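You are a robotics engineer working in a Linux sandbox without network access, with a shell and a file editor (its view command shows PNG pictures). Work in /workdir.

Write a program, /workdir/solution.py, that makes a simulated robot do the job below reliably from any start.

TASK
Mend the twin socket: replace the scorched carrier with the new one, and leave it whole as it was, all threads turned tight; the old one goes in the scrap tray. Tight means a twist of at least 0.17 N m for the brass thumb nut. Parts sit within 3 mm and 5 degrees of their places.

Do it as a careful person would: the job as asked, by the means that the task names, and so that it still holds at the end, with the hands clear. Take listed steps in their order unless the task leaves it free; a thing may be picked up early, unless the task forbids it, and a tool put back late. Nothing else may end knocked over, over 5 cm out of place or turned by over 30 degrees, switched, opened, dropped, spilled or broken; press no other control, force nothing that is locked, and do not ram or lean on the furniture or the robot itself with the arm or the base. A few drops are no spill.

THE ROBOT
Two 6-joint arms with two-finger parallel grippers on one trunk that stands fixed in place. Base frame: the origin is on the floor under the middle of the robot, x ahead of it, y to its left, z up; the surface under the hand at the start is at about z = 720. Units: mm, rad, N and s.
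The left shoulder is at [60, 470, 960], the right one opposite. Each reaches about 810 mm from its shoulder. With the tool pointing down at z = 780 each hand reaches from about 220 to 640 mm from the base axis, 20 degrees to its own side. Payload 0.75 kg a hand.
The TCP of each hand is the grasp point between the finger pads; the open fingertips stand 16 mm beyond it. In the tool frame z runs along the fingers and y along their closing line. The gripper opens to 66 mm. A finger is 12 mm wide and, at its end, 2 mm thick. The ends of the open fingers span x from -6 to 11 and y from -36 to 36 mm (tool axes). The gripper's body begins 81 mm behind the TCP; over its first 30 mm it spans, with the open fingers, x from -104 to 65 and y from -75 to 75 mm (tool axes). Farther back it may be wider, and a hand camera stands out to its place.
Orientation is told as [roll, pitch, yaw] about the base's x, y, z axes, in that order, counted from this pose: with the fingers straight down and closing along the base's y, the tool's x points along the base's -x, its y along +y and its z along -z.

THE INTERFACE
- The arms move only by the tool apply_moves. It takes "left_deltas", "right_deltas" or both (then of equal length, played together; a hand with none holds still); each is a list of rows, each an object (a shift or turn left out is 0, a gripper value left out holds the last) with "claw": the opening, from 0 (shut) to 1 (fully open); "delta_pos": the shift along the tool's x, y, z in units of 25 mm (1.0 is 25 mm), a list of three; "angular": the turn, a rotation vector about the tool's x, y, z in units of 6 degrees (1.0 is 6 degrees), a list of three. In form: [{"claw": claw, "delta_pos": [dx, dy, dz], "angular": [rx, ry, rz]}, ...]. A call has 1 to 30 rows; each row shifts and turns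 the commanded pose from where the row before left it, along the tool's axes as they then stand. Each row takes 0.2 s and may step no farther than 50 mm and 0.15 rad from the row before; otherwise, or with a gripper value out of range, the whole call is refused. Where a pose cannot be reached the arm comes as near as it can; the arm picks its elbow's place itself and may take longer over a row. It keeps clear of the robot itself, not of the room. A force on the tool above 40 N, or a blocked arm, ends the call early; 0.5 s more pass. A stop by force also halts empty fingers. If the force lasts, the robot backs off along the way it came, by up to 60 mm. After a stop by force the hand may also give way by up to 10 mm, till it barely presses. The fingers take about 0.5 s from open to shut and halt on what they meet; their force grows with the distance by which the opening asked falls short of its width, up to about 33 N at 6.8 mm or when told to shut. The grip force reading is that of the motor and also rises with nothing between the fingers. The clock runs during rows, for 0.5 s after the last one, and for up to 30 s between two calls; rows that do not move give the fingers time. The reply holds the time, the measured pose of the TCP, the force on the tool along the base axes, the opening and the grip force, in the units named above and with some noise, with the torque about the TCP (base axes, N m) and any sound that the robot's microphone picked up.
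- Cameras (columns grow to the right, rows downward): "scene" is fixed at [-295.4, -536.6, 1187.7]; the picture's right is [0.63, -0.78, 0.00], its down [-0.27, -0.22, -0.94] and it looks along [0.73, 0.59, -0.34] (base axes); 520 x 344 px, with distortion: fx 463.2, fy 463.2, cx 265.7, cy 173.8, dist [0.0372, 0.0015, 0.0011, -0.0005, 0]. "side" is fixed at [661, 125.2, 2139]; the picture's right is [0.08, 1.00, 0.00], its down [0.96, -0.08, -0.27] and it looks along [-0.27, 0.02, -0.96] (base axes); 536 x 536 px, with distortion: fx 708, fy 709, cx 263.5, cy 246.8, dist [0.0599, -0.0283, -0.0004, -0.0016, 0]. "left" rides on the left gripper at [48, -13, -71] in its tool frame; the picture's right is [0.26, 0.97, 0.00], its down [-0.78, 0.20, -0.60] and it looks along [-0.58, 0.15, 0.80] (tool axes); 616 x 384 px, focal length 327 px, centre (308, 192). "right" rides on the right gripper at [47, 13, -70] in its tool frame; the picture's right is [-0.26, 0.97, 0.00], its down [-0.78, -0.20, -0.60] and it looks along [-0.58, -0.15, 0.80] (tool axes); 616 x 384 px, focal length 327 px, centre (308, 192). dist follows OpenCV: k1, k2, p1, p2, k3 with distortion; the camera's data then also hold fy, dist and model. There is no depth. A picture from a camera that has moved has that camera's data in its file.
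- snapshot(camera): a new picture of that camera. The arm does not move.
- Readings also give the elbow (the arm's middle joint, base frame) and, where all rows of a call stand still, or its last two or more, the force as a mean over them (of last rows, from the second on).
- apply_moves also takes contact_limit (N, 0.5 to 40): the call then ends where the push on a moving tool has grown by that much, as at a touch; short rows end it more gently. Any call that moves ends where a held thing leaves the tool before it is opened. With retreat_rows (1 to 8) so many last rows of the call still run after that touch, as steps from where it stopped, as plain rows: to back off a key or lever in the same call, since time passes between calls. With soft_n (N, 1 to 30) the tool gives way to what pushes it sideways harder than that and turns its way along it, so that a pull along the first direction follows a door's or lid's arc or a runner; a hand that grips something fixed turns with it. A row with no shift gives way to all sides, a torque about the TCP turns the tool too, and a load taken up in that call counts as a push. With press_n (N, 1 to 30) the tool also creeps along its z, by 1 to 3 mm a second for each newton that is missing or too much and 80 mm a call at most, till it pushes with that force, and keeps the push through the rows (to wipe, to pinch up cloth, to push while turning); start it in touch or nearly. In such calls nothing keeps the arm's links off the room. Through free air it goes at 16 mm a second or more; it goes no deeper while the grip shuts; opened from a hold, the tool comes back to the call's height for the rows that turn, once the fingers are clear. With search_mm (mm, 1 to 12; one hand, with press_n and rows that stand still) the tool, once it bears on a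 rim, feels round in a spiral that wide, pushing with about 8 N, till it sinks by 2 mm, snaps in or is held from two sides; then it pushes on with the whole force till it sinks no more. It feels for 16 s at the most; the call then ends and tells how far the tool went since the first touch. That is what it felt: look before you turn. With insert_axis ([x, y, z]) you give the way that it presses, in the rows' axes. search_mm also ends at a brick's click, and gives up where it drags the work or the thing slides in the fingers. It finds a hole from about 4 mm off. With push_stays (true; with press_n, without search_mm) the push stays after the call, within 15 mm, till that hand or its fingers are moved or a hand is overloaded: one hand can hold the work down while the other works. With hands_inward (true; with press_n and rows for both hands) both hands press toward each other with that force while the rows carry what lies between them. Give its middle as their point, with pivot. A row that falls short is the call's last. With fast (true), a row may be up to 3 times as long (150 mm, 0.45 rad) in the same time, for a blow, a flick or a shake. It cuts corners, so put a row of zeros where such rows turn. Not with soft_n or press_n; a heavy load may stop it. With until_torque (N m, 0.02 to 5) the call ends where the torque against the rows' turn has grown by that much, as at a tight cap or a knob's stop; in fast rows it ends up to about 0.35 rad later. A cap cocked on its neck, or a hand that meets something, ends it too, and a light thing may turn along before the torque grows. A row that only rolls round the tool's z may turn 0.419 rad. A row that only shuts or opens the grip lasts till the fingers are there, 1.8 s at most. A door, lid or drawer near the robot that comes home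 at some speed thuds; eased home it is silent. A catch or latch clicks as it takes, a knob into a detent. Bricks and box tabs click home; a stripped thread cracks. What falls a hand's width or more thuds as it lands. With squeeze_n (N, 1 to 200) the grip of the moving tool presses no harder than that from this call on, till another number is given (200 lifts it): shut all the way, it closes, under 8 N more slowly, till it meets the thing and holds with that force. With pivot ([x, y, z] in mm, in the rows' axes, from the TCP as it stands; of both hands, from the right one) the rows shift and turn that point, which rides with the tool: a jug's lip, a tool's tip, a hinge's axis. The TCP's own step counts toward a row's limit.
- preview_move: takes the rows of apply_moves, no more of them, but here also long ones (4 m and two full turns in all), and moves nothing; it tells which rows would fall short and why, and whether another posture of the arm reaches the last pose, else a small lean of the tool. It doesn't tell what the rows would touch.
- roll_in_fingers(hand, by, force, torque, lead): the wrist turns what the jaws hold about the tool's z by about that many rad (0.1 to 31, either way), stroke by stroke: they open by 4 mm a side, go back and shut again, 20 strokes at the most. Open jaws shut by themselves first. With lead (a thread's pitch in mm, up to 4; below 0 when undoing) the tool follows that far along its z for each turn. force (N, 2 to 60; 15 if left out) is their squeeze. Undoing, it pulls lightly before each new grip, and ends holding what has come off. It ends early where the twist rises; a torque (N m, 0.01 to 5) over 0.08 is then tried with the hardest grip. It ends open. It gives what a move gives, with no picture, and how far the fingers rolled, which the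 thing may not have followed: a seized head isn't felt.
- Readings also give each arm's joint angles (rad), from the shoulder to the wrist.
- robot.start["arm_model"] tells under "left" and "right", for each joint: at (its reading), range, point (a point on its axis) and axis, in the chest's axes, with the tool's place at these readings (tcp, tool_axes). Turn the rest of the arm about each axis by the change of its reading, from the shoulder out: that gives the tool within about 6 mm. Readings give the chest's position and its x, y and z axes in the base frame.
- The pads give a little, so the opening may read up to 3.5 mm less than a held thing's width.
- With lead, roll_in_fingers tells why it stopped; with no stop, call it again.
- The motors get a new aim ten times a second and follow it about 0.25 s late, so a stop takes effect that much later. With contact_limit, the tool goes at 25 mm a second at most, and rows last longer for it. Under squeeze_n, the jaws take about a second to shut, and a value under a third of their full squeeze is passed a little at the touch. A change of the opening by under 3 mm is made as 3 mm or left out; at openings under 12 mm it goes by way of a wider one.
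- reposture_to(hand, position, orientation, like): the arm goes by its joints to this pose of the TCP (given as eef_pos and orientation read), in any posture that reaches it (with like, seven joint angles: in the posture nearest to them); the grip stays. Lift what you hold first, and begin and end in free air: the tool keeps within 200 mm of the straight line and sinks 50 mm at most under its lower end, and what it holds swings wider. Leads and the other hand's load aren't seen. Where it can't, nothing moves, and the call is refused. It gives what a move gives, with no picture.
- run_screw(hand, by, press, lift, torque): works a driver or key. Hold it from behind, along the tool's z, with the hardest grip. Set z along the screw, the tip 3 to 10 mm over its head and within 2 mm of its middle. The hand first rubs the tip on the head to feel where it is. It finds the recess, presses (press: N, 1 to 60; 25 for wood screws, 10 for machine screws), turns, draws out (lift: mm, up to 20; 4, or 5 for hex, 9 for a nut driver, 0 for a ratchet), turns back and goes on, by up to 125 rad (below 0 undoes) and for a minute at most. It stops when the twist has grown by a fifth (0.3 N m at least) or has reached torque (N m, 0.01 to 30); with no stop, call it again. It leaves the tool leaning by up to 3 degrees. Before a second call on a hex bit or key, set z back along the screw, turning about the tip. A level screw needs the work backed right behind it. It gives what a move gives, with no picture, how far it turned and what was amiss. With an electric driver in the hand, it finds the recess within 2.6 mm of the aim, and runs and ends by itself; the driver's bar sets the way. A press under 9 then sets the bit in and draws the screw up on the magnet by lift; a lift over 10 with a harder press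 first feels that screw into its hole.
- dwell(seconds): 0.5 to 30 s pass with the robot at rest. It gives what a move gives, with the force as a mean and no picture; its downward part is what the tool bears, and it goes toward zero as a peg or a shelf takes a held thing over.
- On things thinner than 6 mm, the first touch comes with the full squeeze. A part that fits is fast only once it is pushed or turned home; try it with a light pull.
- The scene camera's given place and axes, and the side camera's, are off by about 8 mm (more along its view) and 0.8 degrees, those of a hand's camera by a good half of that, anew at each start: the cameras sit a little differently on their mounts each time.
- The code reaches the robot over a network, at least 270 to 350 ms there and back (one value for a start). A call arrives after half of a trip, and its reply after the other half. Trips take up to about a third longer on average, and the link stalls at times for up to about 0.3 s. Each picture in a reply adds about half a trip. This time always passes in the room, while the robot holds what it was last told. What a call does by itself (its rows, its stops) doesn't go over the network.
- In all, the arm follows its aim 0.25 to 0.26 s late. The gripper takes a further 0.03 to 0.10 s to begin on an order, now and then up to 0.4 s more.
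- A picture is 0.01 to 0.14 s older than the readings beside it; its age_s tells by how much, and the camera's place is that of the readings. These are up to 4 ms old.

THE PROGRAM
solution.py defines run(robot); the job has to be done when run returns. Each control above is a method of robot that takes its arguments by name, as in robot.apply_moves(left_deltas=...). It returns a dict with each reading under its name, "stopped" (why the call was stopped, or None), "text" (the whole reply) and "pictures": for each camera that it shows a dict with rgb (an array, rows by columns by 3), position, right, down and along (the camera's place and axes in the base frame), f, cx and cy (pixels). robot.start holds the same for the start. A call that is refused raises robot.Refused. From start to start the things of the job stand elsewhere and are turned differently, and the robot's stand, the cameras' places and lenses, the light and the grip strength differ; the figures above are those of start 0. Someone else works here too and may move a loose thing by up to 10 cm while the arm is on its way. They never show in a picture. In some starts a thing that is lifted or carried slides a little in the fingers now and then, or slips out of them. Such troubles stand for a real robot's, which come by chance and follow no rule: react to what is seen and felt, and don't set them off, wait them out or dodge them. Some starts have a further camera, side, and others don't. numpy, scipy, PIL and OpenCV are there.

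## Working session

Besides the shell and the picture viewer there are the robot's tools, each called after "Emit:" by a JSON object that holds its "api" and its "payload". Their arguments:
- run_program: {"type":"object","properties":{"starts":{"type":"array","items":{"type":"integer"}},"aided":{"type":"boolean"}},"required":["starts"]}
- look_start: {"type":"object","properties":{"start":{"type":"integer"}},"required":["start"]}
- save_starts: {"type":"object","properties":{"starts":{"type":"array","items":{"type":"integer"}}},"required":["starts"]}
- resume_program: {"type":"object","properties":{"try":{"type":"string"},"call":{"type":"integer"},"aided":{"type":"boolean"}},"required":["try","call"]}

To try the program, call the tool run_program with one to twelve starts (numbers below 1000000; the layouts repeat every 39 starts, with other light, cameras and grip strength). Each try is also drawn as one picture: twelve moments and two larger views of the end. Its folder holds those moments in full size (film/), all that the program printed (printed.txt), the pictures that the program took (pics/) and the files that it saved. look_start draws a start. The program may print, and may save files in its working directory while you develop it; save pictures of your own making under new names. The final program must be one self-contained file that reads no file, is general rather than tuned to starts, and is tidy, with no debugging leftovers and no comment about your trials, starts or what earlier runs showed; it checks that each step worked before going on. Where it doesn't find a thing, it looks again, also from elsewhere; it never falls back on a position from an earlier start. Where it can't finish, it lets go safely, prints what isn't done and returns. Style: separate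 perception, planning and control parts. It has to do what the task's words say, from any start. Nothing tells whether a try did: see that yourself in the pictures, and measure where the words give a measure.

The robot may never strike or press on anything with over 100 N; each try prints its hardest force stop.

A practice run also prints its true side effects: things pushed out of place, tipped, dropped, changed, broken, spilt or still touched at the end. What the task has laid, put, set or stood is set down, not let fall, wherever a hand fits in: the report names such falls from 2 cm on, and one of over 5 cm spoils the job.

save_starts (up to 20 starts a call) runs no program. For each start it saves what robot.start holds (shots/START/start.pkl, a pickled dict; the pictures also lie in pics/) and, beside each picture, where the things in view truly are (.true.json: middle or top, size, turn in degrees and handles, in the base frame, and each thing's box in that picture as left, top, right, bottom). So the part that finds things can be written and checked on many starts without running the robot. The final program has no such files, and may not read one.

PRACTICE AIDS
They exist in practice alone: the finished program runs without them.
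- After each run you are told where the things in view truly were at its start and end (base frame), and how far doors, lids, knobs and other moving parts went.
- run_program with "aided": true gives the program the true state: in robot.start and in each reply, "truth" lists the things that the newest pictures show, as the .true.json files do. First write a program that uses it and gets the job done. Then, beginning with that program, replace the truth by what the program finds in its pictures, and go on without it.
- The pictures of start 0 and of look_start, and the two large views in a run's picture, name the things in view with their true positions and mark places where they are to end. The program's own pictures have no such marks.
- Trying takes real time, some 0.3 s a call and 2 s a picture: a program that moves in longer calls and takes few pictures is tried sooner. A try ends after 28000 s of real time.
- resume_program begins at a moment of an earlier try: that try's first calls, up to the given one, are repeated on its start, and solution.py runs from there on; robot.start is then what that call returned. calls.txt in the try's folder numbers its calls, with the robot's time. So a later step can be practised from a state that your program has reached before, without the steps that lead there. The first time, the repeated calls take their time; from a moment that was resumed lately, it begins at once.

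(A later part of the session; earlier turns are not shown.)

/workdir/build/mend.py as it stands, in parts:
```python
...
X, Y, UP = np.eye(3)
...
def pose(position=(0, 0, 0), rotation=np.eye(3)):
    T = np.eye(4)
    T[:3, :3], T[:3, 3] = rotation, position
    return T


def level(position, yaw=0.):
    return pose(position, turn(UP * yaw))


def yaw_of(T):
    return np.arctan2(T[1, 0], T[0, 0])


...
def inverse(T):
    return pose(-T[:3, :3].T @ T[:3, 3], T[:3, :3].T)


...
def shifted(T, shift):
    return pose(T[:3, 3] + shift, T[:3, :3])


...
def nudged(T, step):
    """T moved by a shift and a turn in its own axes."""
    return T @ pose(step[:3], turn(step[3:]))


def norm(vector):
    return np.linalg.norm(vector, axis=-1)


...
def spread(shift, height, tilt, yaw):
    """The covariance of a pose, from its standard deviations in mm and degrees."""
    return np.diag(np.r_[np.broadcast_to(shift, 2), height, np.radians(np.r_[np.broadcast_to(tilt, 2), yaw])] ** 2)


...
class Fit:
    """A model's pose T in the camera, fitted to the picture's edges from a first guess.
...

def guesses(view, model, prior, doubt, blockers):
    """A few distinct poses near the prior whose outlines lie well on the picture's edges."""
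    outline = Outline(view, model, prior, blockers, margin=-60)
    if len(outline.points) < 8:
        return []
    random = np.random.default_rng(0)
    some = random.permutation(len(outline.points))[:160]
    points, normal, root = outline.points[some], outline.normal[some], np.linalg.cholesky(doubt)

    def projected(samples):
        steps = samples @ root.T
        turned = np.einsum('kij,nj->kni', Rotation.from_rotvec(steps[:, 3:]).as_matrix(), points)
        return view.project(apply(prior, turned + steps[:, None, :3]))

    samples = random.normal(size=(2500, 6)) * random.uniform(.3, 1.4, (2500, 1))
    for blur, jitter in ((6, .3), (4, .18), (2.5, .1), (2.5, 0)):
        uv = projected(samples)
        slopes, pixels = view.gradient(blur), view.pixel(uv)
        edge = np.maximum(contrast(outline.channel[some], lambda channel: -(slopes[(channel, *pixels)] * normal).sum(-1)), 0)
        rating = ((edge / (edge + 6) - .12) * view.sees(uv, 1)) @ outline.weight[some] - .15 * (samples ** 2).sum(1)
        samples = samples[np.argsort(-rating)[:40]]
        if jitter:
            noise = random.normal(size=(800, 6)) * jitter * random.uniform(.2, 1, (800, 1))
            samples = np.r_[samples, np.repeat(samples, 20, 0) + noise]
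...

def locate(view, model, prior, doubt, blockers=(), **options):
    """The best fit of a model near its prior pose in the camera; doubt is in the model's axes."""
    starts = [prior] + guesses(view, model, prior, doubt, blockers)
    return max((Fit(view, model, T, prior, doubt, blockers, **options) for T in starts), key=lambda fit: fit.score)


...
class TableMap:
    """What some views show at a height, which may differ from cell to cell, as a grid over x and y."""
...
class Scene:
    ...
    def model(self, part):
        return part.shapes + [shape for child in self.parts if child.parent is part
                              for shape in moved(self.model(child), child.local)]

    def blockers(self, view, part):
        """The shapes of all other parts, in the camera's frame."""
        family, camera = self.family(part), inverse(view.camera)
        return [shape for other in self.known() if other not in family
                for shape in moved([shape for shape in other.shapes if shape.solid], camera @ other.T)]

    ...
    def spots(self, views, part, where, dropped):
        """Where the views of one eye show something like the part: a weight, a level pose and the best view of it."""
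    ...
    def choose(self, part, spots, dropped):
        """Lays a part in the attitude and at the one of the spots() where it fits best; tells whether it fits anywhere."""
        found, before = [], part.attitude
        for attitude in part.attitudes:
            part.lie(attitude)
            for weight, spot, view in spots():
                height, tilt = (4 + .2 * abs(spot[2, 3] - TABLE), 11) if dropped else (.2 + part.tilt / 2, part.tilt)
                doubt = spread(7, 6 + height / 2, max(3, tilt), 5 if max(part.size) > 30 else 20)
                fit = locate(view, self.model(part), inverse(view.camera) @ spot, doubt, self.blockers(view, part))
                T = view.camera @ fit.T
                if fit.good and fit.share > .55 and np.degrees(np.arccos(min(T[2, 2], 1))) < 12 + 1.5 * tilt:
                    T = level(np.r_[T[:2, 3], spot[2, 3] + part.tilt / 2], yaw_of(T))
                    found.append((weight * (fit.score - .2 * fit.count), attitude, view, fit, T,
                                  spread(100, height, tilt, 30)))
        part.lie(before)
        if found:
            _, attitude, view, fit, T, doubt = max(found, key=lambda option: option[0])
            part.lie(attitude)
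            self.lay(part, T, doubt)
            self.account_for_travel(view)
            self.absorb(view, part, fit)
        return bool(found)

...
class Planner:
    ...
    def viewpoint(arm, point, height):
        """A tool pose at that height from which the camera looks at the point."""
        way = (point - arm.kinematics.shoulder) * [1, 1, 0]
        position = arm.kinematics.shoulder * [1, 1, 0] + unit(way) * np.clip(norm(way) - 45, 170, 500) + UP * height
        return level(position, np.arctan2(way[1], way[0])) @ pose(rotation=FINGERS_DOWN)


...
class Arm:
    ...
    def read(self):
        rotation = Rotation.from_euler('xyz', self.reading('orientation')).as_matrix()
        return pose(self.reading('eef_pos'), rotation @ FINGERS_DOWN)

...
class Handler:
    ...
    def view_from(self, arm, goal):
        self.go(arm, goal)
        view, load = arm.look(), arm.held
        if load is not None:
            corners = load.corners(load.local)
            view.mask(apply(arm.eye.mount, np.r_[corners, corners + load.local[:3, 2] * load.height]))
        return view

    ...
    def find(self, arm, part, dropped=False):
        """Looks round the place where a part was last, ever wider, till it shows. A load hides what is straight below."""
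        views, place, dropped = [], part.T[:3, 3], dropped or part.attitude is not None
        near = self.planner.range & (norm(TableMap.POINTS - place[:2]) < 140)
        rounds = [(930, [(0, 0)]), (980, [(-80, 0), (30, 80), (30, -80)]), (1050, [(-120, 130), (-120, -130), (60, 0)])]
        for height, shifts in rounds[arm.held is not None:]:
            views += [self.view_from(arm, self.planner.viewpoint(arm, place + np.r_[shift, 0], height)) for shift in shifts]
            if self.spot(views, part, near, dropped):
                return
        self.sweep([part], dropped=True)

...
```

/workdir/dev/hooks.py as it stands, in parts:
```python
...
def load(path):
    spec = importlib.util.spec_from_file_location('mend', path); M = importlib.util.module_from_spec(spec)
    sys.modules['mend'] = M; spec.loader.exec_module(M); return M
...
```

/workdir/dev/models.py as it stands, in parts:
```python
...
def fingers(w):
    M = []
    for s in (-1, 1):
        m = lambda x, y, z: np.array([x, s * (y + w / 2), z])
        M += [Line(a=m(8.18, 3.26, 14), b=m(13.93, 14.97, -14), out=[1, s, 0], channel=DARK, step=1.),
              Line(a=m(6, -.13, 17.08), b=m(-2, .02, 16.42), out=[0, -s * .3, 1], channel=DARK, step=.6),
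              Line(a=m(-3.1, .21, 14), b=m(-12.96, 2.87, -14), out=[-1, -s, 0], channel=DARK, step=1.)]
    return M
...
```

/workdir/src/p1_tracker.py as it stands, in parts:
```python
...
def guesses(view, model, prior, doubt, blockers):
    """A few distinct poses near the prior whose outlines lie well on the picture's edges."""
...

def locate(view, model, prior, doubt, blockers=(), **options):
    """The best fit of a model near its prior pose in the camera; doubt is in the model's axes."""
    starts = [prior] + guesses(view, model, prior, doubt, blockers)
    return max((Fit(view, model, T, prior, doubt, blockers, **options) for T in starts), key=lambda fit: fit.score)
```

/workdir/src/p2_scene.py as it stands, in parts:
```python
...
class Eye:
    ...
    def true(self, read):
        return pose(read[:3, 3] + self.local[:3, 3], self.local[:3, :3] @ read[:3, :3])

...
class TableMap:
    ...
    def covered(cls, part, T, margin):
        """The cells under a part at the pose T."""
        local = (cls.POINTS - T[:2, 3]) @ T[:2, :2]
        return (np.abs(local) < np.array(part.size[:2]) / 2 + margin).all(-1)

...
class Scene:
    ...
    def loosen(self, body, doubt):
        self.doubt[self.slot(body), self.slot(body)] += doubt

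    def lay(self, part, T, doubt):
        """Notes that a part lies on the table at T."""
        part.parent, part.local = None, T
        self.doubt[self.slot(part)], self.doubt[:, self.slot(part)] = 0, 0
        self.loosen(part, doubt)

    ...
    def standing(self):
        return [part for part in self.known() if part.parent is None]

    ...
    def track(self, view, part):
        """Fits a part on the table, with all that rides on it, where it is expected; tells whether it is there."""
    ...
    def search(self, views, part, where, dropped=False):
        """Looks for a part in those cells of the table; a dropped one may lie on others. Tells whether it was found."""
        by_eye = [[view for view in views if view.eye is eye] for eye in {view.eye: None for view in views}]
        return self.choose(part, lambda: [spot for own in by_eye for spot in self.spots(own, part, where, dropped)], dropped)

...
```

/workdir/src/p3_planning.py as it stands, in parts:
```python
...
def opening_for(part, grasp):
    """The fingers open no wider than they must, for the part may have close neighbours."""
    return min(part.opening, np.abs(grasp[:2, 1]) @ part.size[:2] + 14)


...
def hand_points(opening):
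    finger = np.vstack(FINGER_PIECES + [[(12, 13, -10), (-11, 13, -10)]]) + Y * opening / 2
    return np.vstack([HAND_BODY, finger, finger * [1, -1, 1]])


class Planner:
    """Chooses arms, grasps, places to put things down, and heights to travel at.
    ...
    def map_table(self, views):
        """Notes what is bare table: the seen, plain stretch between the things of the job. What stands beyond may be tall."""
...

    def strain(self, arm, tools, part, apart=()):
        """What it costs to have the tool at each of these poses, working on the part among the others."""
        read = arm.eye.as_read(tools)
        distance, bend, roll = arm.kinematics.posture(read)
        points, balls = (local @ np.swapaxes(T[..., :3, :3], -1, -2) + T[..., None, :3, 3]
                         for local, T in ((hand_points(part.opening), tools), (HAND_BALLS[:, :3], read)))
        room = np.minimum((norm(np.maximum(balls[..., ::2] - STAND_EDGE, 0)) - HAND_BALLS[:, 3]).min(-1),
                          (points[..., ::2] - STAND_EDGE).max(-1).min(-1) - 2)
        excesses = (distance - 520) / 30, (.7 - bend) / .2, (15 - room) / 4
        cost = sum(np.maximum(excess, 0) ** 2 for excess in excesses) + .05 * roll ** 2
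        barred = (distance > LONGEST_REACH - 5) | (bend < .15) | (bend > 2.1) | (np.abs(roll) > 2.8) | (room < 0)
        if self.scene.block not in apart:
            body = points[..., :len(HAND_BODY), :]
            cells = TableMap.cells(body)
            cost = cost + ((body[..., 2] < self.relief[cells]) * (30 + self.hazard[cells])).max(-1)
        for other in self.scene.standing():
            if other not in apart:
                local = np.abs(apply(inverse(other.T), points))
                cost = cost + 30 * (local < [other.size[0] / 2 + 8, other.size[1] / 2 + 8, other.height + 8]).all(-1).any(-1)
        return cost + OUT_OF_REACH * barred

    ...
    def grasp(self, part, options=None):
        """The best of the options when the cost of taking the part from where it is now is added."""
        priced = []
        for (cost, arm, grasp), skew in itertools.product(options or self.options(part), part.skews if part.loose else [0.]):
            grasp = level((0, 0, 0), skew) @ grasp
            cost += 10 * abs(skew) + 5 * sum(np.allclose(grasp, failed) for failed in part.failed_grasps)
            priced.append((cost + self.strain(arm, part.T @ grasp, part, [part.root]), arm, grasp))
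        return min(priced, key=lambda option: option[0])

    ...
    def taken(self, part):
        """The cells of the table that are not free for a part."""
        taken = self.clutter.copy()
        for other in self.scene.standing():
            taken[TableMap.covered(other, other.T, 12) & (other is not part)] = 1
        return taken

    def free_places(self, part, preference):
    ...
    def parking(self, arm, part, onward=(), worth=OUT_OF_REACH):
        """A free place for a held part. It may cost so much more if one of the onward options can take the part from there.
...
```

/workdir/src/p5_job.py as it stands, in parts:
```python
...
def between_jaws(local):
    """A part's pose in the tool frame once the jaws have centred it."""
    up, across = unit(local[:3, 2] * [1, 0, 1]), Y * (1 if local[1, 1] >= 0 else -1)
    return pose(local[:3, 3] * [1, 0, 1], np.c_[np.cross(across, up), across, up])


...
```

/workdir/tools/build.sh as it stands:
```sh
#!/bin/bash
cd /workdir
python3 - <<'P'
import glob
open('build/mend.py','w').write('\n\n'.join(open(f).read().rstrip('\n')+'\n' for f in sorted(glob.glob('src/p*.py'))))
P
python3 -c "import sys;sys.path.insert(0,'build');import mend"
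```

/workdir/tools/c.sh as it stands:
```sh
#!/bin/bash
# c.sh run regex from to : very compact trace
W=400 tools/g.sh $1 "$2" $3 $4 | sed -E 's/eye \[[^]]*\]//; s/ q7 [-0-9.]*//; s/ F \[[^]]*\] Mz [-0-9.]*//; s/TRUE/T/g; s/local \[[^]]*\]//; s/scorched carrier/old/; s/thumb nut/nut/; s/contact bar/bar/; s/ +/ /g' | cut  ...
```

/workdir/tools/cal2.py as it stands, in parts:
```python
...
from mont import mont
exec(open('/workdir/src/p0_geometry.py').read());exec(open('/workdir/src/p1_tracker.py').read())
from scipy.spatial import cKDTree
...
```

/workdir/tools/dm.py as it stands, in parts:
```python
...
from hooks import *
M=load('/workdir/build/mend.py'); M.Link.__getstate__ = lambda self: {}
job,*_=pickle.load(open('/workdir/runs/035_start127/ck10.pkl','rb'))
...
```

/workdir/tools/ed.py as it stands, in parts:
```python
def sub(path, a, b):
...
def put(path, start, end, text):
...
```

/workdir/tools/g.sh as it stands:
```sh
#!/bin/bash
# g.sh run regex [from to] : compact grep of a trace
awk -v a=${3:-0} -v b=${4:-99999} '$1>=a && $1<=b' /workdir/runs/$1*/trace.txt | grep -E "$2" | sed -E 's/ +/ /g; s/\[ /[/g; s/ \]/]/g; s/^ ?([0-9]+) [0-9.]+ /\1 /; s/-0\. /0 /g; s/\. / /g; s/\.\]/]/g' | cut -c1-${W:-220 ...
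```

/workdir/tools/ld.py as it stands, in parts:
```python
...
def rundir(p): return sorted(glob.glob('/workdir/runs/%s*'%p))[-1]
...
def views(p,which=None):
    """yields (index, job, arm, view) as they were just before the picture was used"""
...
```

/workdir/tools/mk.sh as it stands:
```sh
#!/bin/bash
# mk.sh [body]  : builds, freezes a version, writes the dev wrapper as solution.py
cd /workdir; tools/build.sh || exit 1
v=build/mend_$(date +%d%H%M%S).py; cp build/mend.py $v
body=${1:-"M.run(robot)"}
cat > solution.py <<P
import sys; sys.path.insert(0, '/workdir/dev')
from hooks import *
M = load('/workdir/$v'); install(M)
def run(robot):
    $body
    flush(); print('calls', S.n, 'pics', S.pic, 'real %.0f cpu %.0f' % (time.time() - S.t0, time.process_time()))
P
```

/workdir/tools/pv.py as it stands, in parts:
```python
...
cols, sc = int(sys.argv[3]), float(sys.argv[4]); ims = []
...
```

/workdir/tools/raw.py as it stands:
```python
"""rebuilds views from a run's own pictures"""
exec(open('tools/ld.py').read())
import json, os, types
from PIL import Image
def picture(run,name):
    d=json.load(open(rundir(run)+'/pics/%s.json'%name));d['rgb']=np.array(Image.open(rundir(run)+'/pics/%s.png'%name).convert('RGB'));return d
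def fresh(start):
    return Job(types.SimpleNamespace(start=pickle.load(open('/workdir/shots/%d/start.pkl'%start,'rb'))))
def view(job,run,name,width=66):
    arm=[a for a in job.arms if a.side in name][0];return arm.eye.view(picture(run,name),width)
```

View /tmp/m.png

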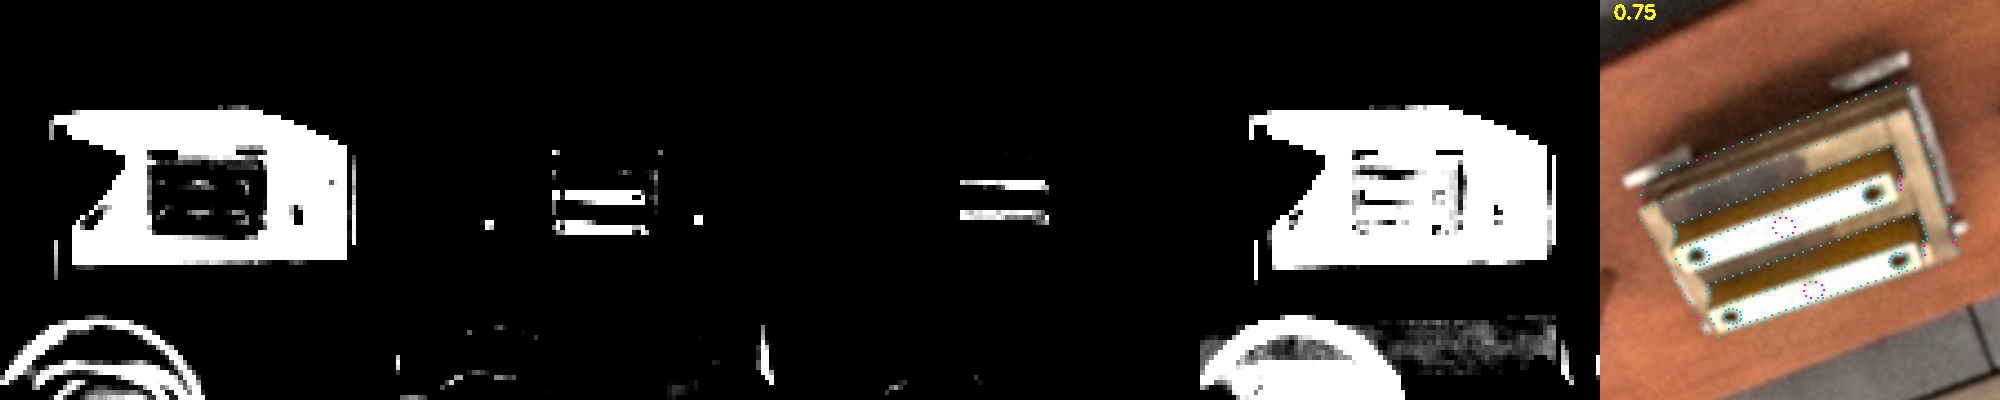

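```bash
cd /workdir; cat tools/srch.py | head -30; cat > /tmp/t.py <<'E'
exec(open('tools/raw.py').read())
import inspect
R='048_start235';job=fresh(235);sc=pickle.load(open('/tmp/sc235.pkl','rb'))
for a,e in zip(job.arms,sc.bodies): a.eye=e
names='323_left 325_left 327_left 331_left 333_left 336_left 338_left 343_left 347_left 357_right'.split()
near=norm(TableMap.POINTS-sc.old.T[:2,3])<30
src=open('/workdir/build/mend.py').read();src=src[src.index('def guesses'):src.index('def locate')]
def variant(*subs):
    s=src
    for a,b in subs: assert a in s; s=s.replace(a,b)
    g=dict(vars(M));exec(s,g);return g['guesses']
V={'now':guesses,'g10':variant(('[:3]','[:10]')),'fine':variant(('(2.5, .1), (2.5, 0)','(2.5, .1), (1.5, .06), (1.5, 0)'))}
def rand(view,model,prior,doubt,bl,n=16):
    r=np.random.default_rng(0);return [nudged(prior,s) for s in .7*r.normal(size=(n,6))@np.linalg.cholesky(doubt).T]
V['rand16']=rand
for n in names:
    v=view(job,R,n)
    for w,T,_ in list(sc.spots([v],sc.old,near,True))[:1]:
        out='%s %s'%(n,T[:3,3]);model=sc.model(sc.old);prior=inverse(v.camera)@T;D=spread(7,10,11,5);bl=sc.blockers(v,sc.old)
        for k,g in V.items():
            t=time.time();f=max((Fit(v,model,S,prior,D,bl) for S in [prior]+g(v,model,prior,D,bl)),key=lambda f:f.score)
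            out+=' | %s %.2f %.1fs'%(k,f.share,time.time()-t)
        # hop round the best
        t=time.time();f=locate(v,model,prior,D,bl)
        for _ in range(1):
            f=max([f]+[Fit(v,model,nudged(f.T,s*5*np.eye(6)[a]),prior,D,bl) for a in range(3) for s in (-1,1)],key=lambda f:f.score)
        out+=' | hop %.2f %.1fs'%(f.share,time.time()-t)
        print(out)
E
python3 /tmp/t.py
```

```text
"""srch.py run... : replays each search for a small part with the present code"""
exec(open('tools/ld.py').read())
import os
for d in sorted(g for r in sys.argv[1:] for g in glob.glob('runs/%s*'%r)):
    if not os.path.exists(d+'/views.pkl'): continue
    L=open(d+'/trace.txt').read().split('\n');jobs=[];cur=None
    for l in L:
        w=l.split()
        if w[2:3]==['>find'] and ('nut' in l or 'bar' in l): cur=[];name='nut' if 'nut' in l else 'bar';dropped=False
        elif w[2:3]==['>find'] or w[2:3]==['>inspect']: cur=None
        if cur is None: continue
        if w[2:3]==['look']: cur.append(int(w[3]))
        if w[2:3]==['search'] and len(cur)<=7: jobs.append((list(cur),name,w[5]))
    if not jobs: continue
    V={i:(j,a,v) for i,j,a,v in views(d[5:],{i for c,_,_ in jobs for i in c})}
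    for c,name,was in jobs[:6]:
        j,a,_=V[c[-1]];j=pickle.loads(pickle.dumps(j)) ;j.link.readings=V[c[-1]][0].link.readings;a=[x for x in j.arms if x.side==a.side][0];sc=j.scene
        vs=[V[i][2] for i in c]
        for v in vs: v.eye=a.eye
        kind=sc.nuts if name=='nut' else sc.bars
        j0=V[c[0]][0];k0=j0.scene.nuts if name=='nut' else j0.scene.bars
        k=min([q for q in range(2) if k0[q].parent is None],key=lambda q:norm(k0[q].T[:2,3]-V[c[0]][1].T[:2,3]));p=kind[k]
        where=(norm(TableMap.POINTS-p.T[:2,3])<140)&j.planner.range
        t0=time.time();ok=sc.search(vs,p,where,True)
        tr=[np.array(t['centre']) for i in c for t in V[i][0].link.readings.get('truth',[]) if name in t['name'] and 'centre' in t]
        err=min([norm(t[:2]-p.T[:2,3]) for t in tr],default=-1)
        print(d[5:],c,name,'was',was,'now',ok and 'A%s at %s err %.0f'%(p.attitude,p.T[:3,3].astype(int),err),'%.0fs'%(time.time()-t0))
323_left [447.  150.  740.1] | now 0.50 0.4s | g10 0.50 0.3s | fine 0.50 0.4s | rand16 0.75 1.0s | hop 0.75 0.7s
325_left [441.  153.  740.1] | now 0.55 0.4s | g10 0.55 0.3s | fine 0.51 0.4s | rand16 0.74 1.0s | hop 0.74 0.7s
327_left [450.  150.  740.1] | now 0.52 0.4s | g10 0.52 0.3s | fine 0.51 0.3s | rand16 0.73 0.9s | hop 0.73 0.6s
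331_left [447.  153.  740.1] | now 0.71 0.4s | g10 0.71 0.3s | fine 0.71 0.4s | rand16 0.71 0.9s | hop 0.71 0.6s
333_left [441.  150.  740.1] | now 0.68 0.4s | g10 0.68 0.3s | fine 0.68 0.3s | rand16 0.71 0.9s | hop 0.68 0.6s
336_left [435.  159.  740.1] | now 0.73 0.4s | g10 0.73 0.3s | fine 0.73 0.4s | rand16 0.73 1.0s | hop 0.73 0.7s
347_left [444.  150.  740.1] | now 0.74 0.4s | g10 0.74 0.3s | fine 0.74 0.4s | rand16 0.75 1.0s | hop 0.75 0.7s
```

```bash
cd /workdir; cat > /tmp/e.py <<'E'
exec(open('tools/ed.py').read())
s=open('src/p1_tracker.py').read();s=s[:s.index('def locate(')]+'''def locate(view, model, prior, doubt, blockers=(), hop=0., **options):
    """The best fit of a model near its prior pose in the camera; doubt is in the model's axes.

    Parallel edges can hold a fit one edge off, so it is also tried from a hop to each side.
    """
    def best(starts):
        return max((Fit(view, model, T, prior, doubt, blockers, **options) for T in starts), key=lambda fit: fit.score)

    fit = best([prior] + guesses(view, model, prior, doubt, blockers))
    if hop:
        fit = best([fit.T @ pose(hop * way) for way in (0 * X, X, -X, Y, -Y, UP, -UP)])
    return fit

''';open('src/p1_tracker.py','w').write(s)
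sub('p2',"""                fit = locate(view, self.model(part), inverse(view.camera) @ spot, doubt, self.blockers(view, part))
""","""                fit = locate(view, self.model(part), inverse(view.camera) @ spot, doubt, self.blockers(view, part),
                             hop=5. * isinstance(part, Carrier))
""")
sub('p5',"""        views, place, dropped = [], part.T[:3, 3], dropped or part.attitude is not None
""","""        place, dropped = part.T[:3, 3], dropped or part.attitude is not None
""")
sub('p5',"            views += [self.view_from(arm, self.planner.viewpoint(arm, place","            views = [self.view_from(arm, self.planner.viewpoint(arm, place")
E
python3 /tmp/e.py; tools/build.sh; diff <(cat /tmp/mend_048.py) build/mend.py | head -60; sed -n 137,163p dev/hooks.py | cut -c1-220; sed -n 268,281p runs/048_start235/calls.txt | tr '\n' ';'; python3 tools/pv.py 048_start233 | cut -c1-900
```

```text
388,391c388,399
< def locate(view, model, prior, doubt, blockers=(), **options):
<     """The best fit of a model near its prior pose in the camera; doubt is in the model's axes."""
<     starts = [prior] + guesses(view, model, prior, doubt, blockers)
<     return max((Fit(view, model, T, prior, doubt, blockers, **options) for T in starts), key=lambda fit: fit.score)
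---
> def locate(view, model, prior, doubt, blockers=(), hop=0., **options):
>     """The best fit of a model near its prior pose in the camera; doubt is in the model's axes.
> 
>     Parallel edges can hold a fit one edge off, so it is also tried from a hop to each side.
>     """
>     def best(starts):
>         return max((Fit(view, model, T, prior, doubt, blockers, **options) for T in starts), key=lambda fit: fit.score)
> 
>     fit = best([prior] + guesses(view, model, prior, doubt, blockers))
>     if hop:
>         fit = best([fit.T @ pose(hop * way) for way in (0 * X, X, -X, Y, -Y, UP, -UP)])
>     return fit
824c832,833
<                 fit = locate(view, self.model(part), inverse(view.camera) @ spot, doubt, self.blockers(view, part))
---
>                 fit = locate(view, self.model(part), inverse(view.camera) @ spot, doubt, self.blockers(view, part),
>                              hop=5. * isinstance(part, Carrier))
1537c1546
<         views, place, dropped = [], part.T[:3, 3], dropped or part.attitude is not None
---
>         place, dropped = part.T[:3, 3], dropped or part.attitude is not None
1541c1550
<             views += [self.view_from(arm, self.planner.viewpoint(arm, place + np.r_[shift, 0], height)) for shift in shifts]
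---
>             views = [self.view_from(arm, self.planner.viewpoint(arm, place + np.r_[shift, 0], height)) for shift in shifts]
def restore(robot, path):
    if '/v' in path:
        run, rest = path.split('/v'); pic, S.step = map(int, rest.split(':'))
        with open('/workdir/runs/' + run + '/views.pkl', 'rb') as f:
            while True:
                row = pickle.load(f)
                if row[0] == pic: break
        job, S.n, S.pic = pickle.loads(row[-1]), row[1], pic
    else: job, S.n, S.step, S.pic = pickle.load(open('/workdir/runs/' + path + '.pkl', 'rb'))
    job.link.robot, job.link.readings = robot, robot.start; S.job, S.link = job, job.link
    if not hasattr(job.planner, 'hazard'):
        M = sys.modules['mend']; rows = []
        with open('/workdir/runs/' + path.split('/')[0] + '/views.pkl', 'rb') as f: rows = [pickle.load(f) for _ in range(11)]
        early = pickle.loads(rows[-1][-1]); vs = []
        for i, n, side, r, stated, focal, rgb, _ in rows[:10]:
            vs.append([a for a in early.arms if a.side == side][0].eye.view(dict(rgb=rgb, f=focal, cx=308, cy=192, position=stated[:3, 3], right=stated[:3, 0], down=stated[:3, 1], along=stated[:3, 2]), r[side + '_gripper
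        job.planner = M.Planner(early.scene, job.arms); job.planner.map_table(vs); job.planner.scene = job.scene
    return job
def resume(M, robot, path, last=None):
    job = restore(robot, path); first = S.step; steps0 = M.Job.steps
    M.Job.steps = lambda self: steps0(self)[first:last]
    cls = M.Job
    def once(robot): M.Job = cls; return job
    M.Job = once
    try: M.run(robot)
    finally: M.Job = cls; flush()

268 501.8 s apply_moves;269 503.4 s apply_moves;270 505.1 s apply_moves;271 506.2 s reposture_to;272 507.8 s apply_moves;273 509.3 s apply_moves;274 511.8 s apply_moves;275 512.1 s snapshot;276 515.9 s apply_moves;277 517.0 s reposture_to;278 518.4 s apply_moves;279 519.7 s apply_moves;280 522.9 s apply_moves;281 523.3 s snapshot;99 0:000l 1:000r 2:000_scene 3:000_side 4:008l 5:010l 6:014l 7:016l 8:021r 9:024r 10:027r 11:030r 12:033r 13:039l 14:043l 15:047l 16:062l 17:116l 18:128l 19:133l 20:142l 21:148l 22:151l 23:157l 24:205l 25:220l 26:225l 27:234l 28:240l 29:243l 30:253l 31:259l 32:268l 33:274l 34:278l 35:287l 36:293l 37:302l 38:309l 39:313l 40:323l 41:327l 42:335l 43:339l 44:347l 45:355l 46:357l 47:360l 48:379l 49:381l 50:384l 51:391l 52:397l 53:399l 54:409l 55:414l 56:418l 57:428l 58:434l 59:436l 60:444l 61:450l 62:452l 63:462l 64:469r 65:472r 66:492r 67:493r 68:497r 69:510r 70:515l 71:518l 72:532l 73:539l 74:571l 75:577l 76:581l 77:588l 78:591l 79:595l 80:609l 81:613l 82:616l 83:622l 84:648l 85:696l 86:713l 87:719l 88:723l 89:731l 90:734l 91:737l 92:744l 93:749l 94:752l 95:761l 96:785l 97:835l 98:846l
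```

```bash
cd /workdir; cat > /tmp/t.py <<'E'
exec(open('tools/raw.py').read())
R='048_start235';job=fresh(235);sc=job.scene
vs=[view(job,R,n) for n in '008_left 011_left 014_left 016_left 020_right 024_right 027_right 029_right'.split()]
print([sc.search(vs,p,job.planner.range) for p in (sc.block,sc.tray,sc.new)])
for n in ('032_right','038_left'): vs.append(view(job,R,n));sc.track(vs[-1],sc.block)
job.planner.map_table(vs)
for p,xy in ((sc.cover,(297,258)),(sc.nuts[0],(381,317)),(sc.nuts[1],(329,140))): sc.lay(p,level((*xy,720),np.radians(-92)),spread(5,1,1,3))
sc.loosen(sc.block,spread(8,0,0,3))
print(sc.track(view(job,R,'290_left',56),sc.block),sc.block.T[:3,3])
arm=job.arms[0];v=view(job,R,'317_left',41.5)
sc.old.local=between_jaws(inverse(arm.eye.true(v.tool_read))@shifted(sc.old.T,UP*14));sc.old.parent=arm;arm.held=sc.old;arm.gripping=True;job.working=arm
job.link.robot=None
pickle.dump((job,277,5,40),open(rundir(R)+'/made.pkl','wb'))
E
python3 /tmp/t.py; tools/mk.sh "M.Job.steps0 = M.Job.steps; job = restore(robot, '048_start235/made'); [a.renew_command() for a in job.arms]; job.carry_out(job.recover); [job.carry_out(s) for _, s in job.steps()[5:10]]"; python3 tools/pv.py 048_start233 "32:40" 3 .8
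```

```text
[True, True, True]
True [450.5 152.8 720.1]
```

Emit:
{"api": "resume_program", "payload": {"try": "048_start235", "call": 277, "aided": true}}

```text
start 235: the program ran to its end; ended at 1008 s after 259 calls; force stops 0; side effects: none; picture: runs/050_start235/film.png
truly, at the start (base frame, mm): socket block middle [449.0, 162.0, 757.0], turned -93.0 degrees; new carrier middle [355.0, 506.0, 732.0], turned -22.0 degrees; socket cover middle [449.0, 162.0, 760.0], turned -93.0 degrees; contact bar middle [439.0, 163.0, 758.0], turned -93.0 degrees; contact bar middle [458.0, 162.0, 758.0], turned -93.0 degrees; brass thumb nut middle [451.0, 222.0, 786.0], turned -93.0 degrees; brass thumb nut middle [446.0, 103.0, 786.0], turned -93.0 degrees; scrap tray top [264.0, -130.0, 724.0], turned -63.0 degrees; scrap tray middle [264.0, -130.0, 734.0], turned -63.0 degrees; clothes peg middle [310.0, 80.0, 725.0], turned -85.0 degrees; spares board middle [307.0, 441.0, 723.0], turned -123.0 degrees; cream plug of the power strip middle [585.0, 15.0, 743.0], turned -139.0 degrees; leaflet middle [634.0, 464.0, 853.0], turned -92.0 degrees
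truly, at the end (base frame, mm): socket block middle [455.0, 153.0, 757.0], turned -91.0 degrees; new carrier middle [456.0, 153.0, 748.0], turned -91.0 degrees; socket cover middle [297.0, 258.0, 740.0], turned -92.0 degrees; contact bar middle [447.0, 152.0, 758.0], turned -91.0 degrees; contact bar middle [465.0, 152.0, 758.0], turned -91.0 degrees; brass thumb nut middle [381.0, 317.0, 726.0], turned 91.0 degrees; brass thumb nut middle [329.0, 140.0, 726.0], turned 172.0 degrees; scorched carrier middle [267.0, -127.0, 732.0], turned 27.0 degrees; scrap tray top [264.0, -130.0, 724.0], turned -63.0 degrees; scrap tray middle [264.0, -130.0, 734.0], turned -63.0 degrees; clothes peg middle [310.0, 80.0, 725.0], turned -85.0 degrees; spares board middle [307.0, 441.0, 723.0], turned -123.0 degrees; cream plug of the power strip middle [585.0, 15.0, 743.0], turned -139.0 degrees; leaflet middle [634.0, 464.0, 853.0], turned -92.0 degrees; tape drawer middle [303.0, 381.0, 606.0], slid to 0.0 (shut 0.0, open 260.0)
truly, parts that move: tape drawer slides from 0 (shut) to 260 (open) mm: 0 at the start, 0 to 0 on the way, 0 at the end
Trying again: the scorched carrier has slipped out.
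Trying again: stopped in row 12 (left hand): the held thing left the tool; the commanded pose is now the measured one.
Trying again: the scorched carrier has slipped out.
Trying again: the fingers did not shut on the scorched carrier.
Trying again: the scorched carrier was not where it had been.
calls 536 pics 78 real 1029 cpu 39
```

View /tmp/m.png

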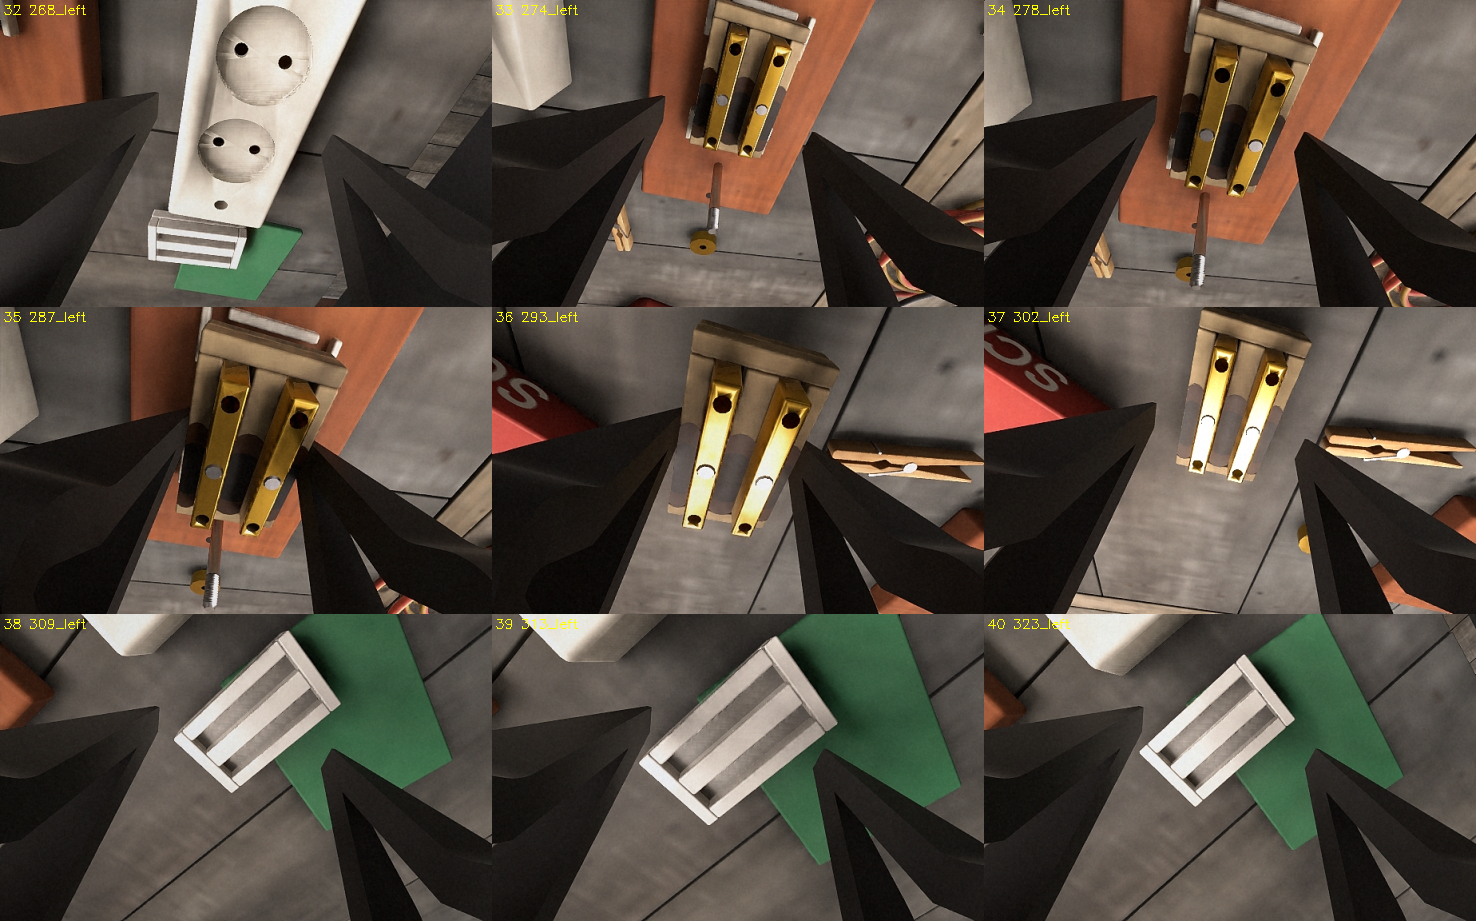

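```bash
cd /workdir; W=170 tools/c.sh 047_start222 "plan|track new|TROUBLE|grip|lower" 340 392 | head -24; python3 tools/pv.py 048_start224 "38:43" 6 .5 /tmp/a.png; python3 tools/pv.py 048_start229 "48:53" 6 .5 /tmp/b.png; python3 -c "
import cv2,numpy as np;cv2.imwrite('/tmp/m.png',np.vstack([cv2.imread('/tmp/a.png'),cv2.imread('/tmp/b.png')]))"
```

```text
344 lower 3 left [0.8 -0.5 -0.7 -4.7 -3.1 2.6] l at [300.2 11.8 740.9] w 41.5 T [303, 3, 729] y-76 t1 err [-2.1 8.4 -1.2] -0.4
346 grip 57.0 l at [299.9 11.4 741.1] w 56.4
348 plan grasp (7.17,left,[-2.5 -1.7 20.4]) lean 16
348 plan grasp (6.84,left,[-2.5 -1.7 20.4]) lean 16
353 grip 66.0 l at [355 390.7 791.7] w 65.6
354 track new carrier ok 0.88/203 d [1 -0.8 0.6 2 0.2 -0.3] T [351, 389, 733] y-51 t7 err [1.7 5.1 -2.8] 0.2
356 track new carrier ok 0.83/202 d [0.1 0.5 0.3 0.8 0.6 0.1] T [351, 389, 733] y-51 t7 err [1.2 5 -2.6] 0.2
366 lower 3 left [0.6 -0.7 1.4 0 -1.5 -1.2] l at [354.2 391.8 743.9] w 65.6 
373 grip 0 l at [354.1 392 742.9] w 44.9
374 grip 66.0 l at [354.2 392 743] w 66.0
374 !!! TROUBLE the fingers did not shut on the new carrier
374 plan grasp (2.40,left,[-1.5 0 20.6]) lean 8
374 plan grasp (2.08,left,[-1.5 0 20.6]) lean 8
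377 grip 56.00000000000001 l at [352 391.2 790.6] w 55.8
378 track new carrier ok 0.90/188 d [1.5 2.2 0.4 -0.6 -3 23.9] T [350, 390, 733] y-27 t6 err [-0.2 3.4 -2.6] 0.4
378 !!! TROUBLE the new carrier has moved
378 plan grasp (3.70,left,[0 0 21.2]) lean 0
378 plan grasp (2.24,left,[-5.5 0 19.4]) lean 30
380 grip 56.00000000000001 l at [348.4 392.6 791.6] w 55.8
381 track new carrier ok 0.90/177 d [-0.1 0 0 0.4 0.4 0.1] T [350, 390, 733] y-27 t6 err [-0.2 3.4 -2.6] 0.4
384 track new carrier ok 0.79/197 d [-0.8 0.9 0.1 1.3 0.9 0.1] T [350, 390, 733] y-27 t6 err [0.1 2.4 -2.5] 0.5
391 lower 3 left [-1 -0.1 0.1 2.6 6.6 0.8] l at [347.9 391.6 743.3] w 55.8 
```

View /tmp/m.png

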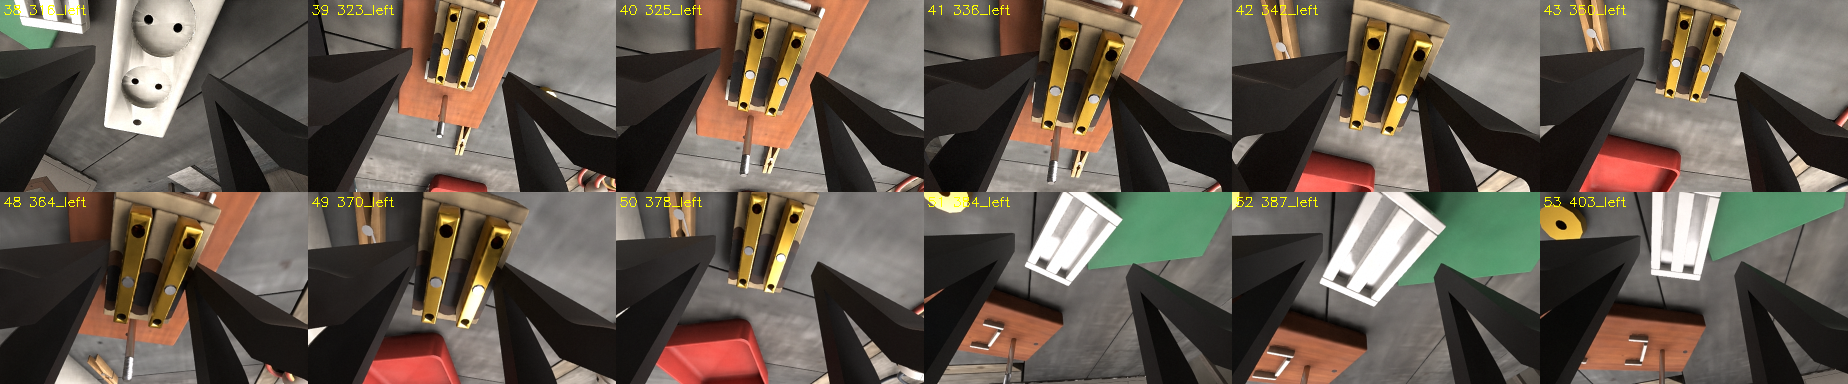

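```bash
cd /workdir; cat > /tmp/e.py <<'E'
exec(open('tools/ed.py').read())
sub('p3','''        """The cells of the table that are not free for a part."""
        taken = self.clutter.copy()
        for other in self.scene.standing():
            taken[TableMap.covered(other, other.T, 12) & (other is not part)] = 1
        return taken
''','''        """How much each cell of the table is barred to a part; beside a carrier, room is rather left for the fingers."""
        taken = self.clutter.copy()
        for other in self.scene.standing():
            if other is not part:
                taken[TableMap.covered(other, other.T, 12)] = 1
                taken[TableMap.covered(other, other.T, [0, 30]) & (taken == 0)] = .1 * isinstance(other, Carrier)
        return taken
''')
sub('p3','def strain(self, arm, tools, part, apart=()):','def strain(self, arm, tools, part, apart=(), opening=None):')
sub('p3','((hand_points(part.opening), tools),','((hand_points(opening or part.opening), tools),')
sub('p3','''            priced.append((cost + self.strain(arm, part.T @ grasp, part, [part.root]), arm, grasp))
''','''            priced.append((cost + self.strain(arm, part.T @ grasp, part, [part.root], opening_for(part, grasp)), arm, grasp))
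''')
E
python3 /tmp/e.py; tools/build.sh; cat > /tmp/t.py <<'E'
exec(open('tools/ld.py').read())
import re
new=Planner.taken
def old(self,part):
    t=new(self,part);t[t<.5]=0;return t
for run in ['047_start%d'%s for s in range(212,224)]+['045_start%d'%s for s in range(200,212)]:
    for i,job,arm,v in views(run,range(20,45)):
        if arm.held is job.scene.cover:
            out=run[-3:]
            for f in (old,new):
                Planner.taken=f;T=job.planner.parking(arm,arm.held);c=job.scene.cover;keep=c.parent,c.local;c.parent,c.local=None,T
                cost=job.planner.grasp(job.scene.new)[0];c.parent,c.local=keep
                out+=' | %s y%d unsure %.2f newgrasp %.1f'%(T[:2,3],np.degrees(yaw_of(T)),job.planner.unsure[TableMap.covered(c,T,5)].max(),cost)
            print(out);break
E
python3 /tmp/t.py
```

```text
212 | [396. 564.] y164 unsure 1.21 newgrasp 0.3 | [396. 564.] y164 unsure 1.21 newgrasp 0.3
213 | [360. 408.] y92 unsure 0.00 newgrasp 0.4 | [360. 408.] y92 unsure 0.00 newgrasp 0.4
214 | [408. 144.] y49 unsure 0.00 newgrasp 0.2 | [408. 144.] y49 unsure 0.00 newgrasp 0.2
215 | [264. 144.] y100 unsure 0.00 newgrasp 0.7 | [264. 144.] y100 unsure 0.00 newgrasp 0.7
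216 | [372. 336.] y-69 unsure 0.85 newgrasp 1.9 | [372. 336.] y-69 unsure 0.85 newgrasp 1.9
217 | [324. 324.] y179 unsure 0.13 newgrasp 0.2 | [324. 324.] y179 unsure 0.13 newgrasp 0.2
218 | [264. 120.] y-82 unsure 0.30 newgrasp 2.1 | [264. 108.] y-82 unsure 0.30 newgrasp 2.1
219 | [288. 324.] y104 unsure 0.00 newgrasp 0.3 | [276. 324.] y104 unsure 0.00 newgrasp 0.3
220 | [312. 384.] y27 unsure 0.55 newgrasp 2.3 | [312. 384.] y27 unsure 0.55 newgrasp 2.3
221 | [288. 552.] y-169 unsure 1.22 newgrasp 1.9 | [288. 552.] y-169 unsure 1.22 newgrasp 1.9
222 | [300. 264.] y74 unsure 0.00 newgrasp 4.6 | [300. 264.] y74 unsure 0.00 newgrasp 4.6
223 | [396. 516.] y-62 unsure 1.61 newgrasp 0.1 | [396. 516.] y-62 unsure 1.61 newgrasp 0.1
200 | [ 276. -324.] y-81 unsure 0.13 newgrasp 0.9 | [ 276. -324.] y-81 unsure 0.13 newgrasp 0.9
201 | [276. 192.] y64 unsure 0.00 newgrasp 6.8 | [276. 192.] y64 unsure 0.00 newgrasp 6.8
202 | [360. 492.] y-161 unsure 1.80 newgrasp 0.6 | [360. 492.] y-161 unsure 1.80 newgrasp 0.6
203 | [276. 156.] y97 unsure 0.00 newgrasp 0.2 | [276. 156.] y97 unsure 0.00 newgrasp 0.2
204 | [432. 120.] y89 unsure 0.14 newgrasp 0.6 | [432. 120.] y89 unsure 0.14 newgrasp 0.6
205 | [276. 204.] y92 unsure 0.30 newgrasp 1.5 | [276. 204.] y92 unsure 0.30 newgrasp 1.5
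206 | [288. 276.] y-81 unsure 0.00 newgrasp 0.4 | [288. 276.] y-81 unsure 0.00 newgrasp 0.4
207 | [408. 540.] y-152 unsure 2.00 newgrasp 3.7 | [408. 540.] y-152 unsure 2.00 newgrasp 3.7
208 | [372. 288.] y-11 unsure 0.00 newgrasp 2.6 | [372. 288.] y-11 unsure 0.00 newgrasp 2.6
209 | [396.  36.] y-154 unsure 0.00 newgrasp 1.4 | [396.  36.] y-154 unsure 0.00 newgrasp 1.4
210 | [276. 240.] y93 unsure 0.00 newgrasp 0.9 | [276. 240.] y93 unsure 0.00 newgrasp 0.9
211 | [288. 312.] y106 unsure 0.32 newgrasp 0.0 | [288. 312.] y106 unsure 0.32 newgrasp 0.0
```

```bash
cd /workdir; tools/mk.sh; cat solution.py | head -3
```

```text
import sys; sys.path.insert(0, '/workdir/dev')
from hooks import *
M = load('/workdir/build/mend_02222512.py'); install(M)
```

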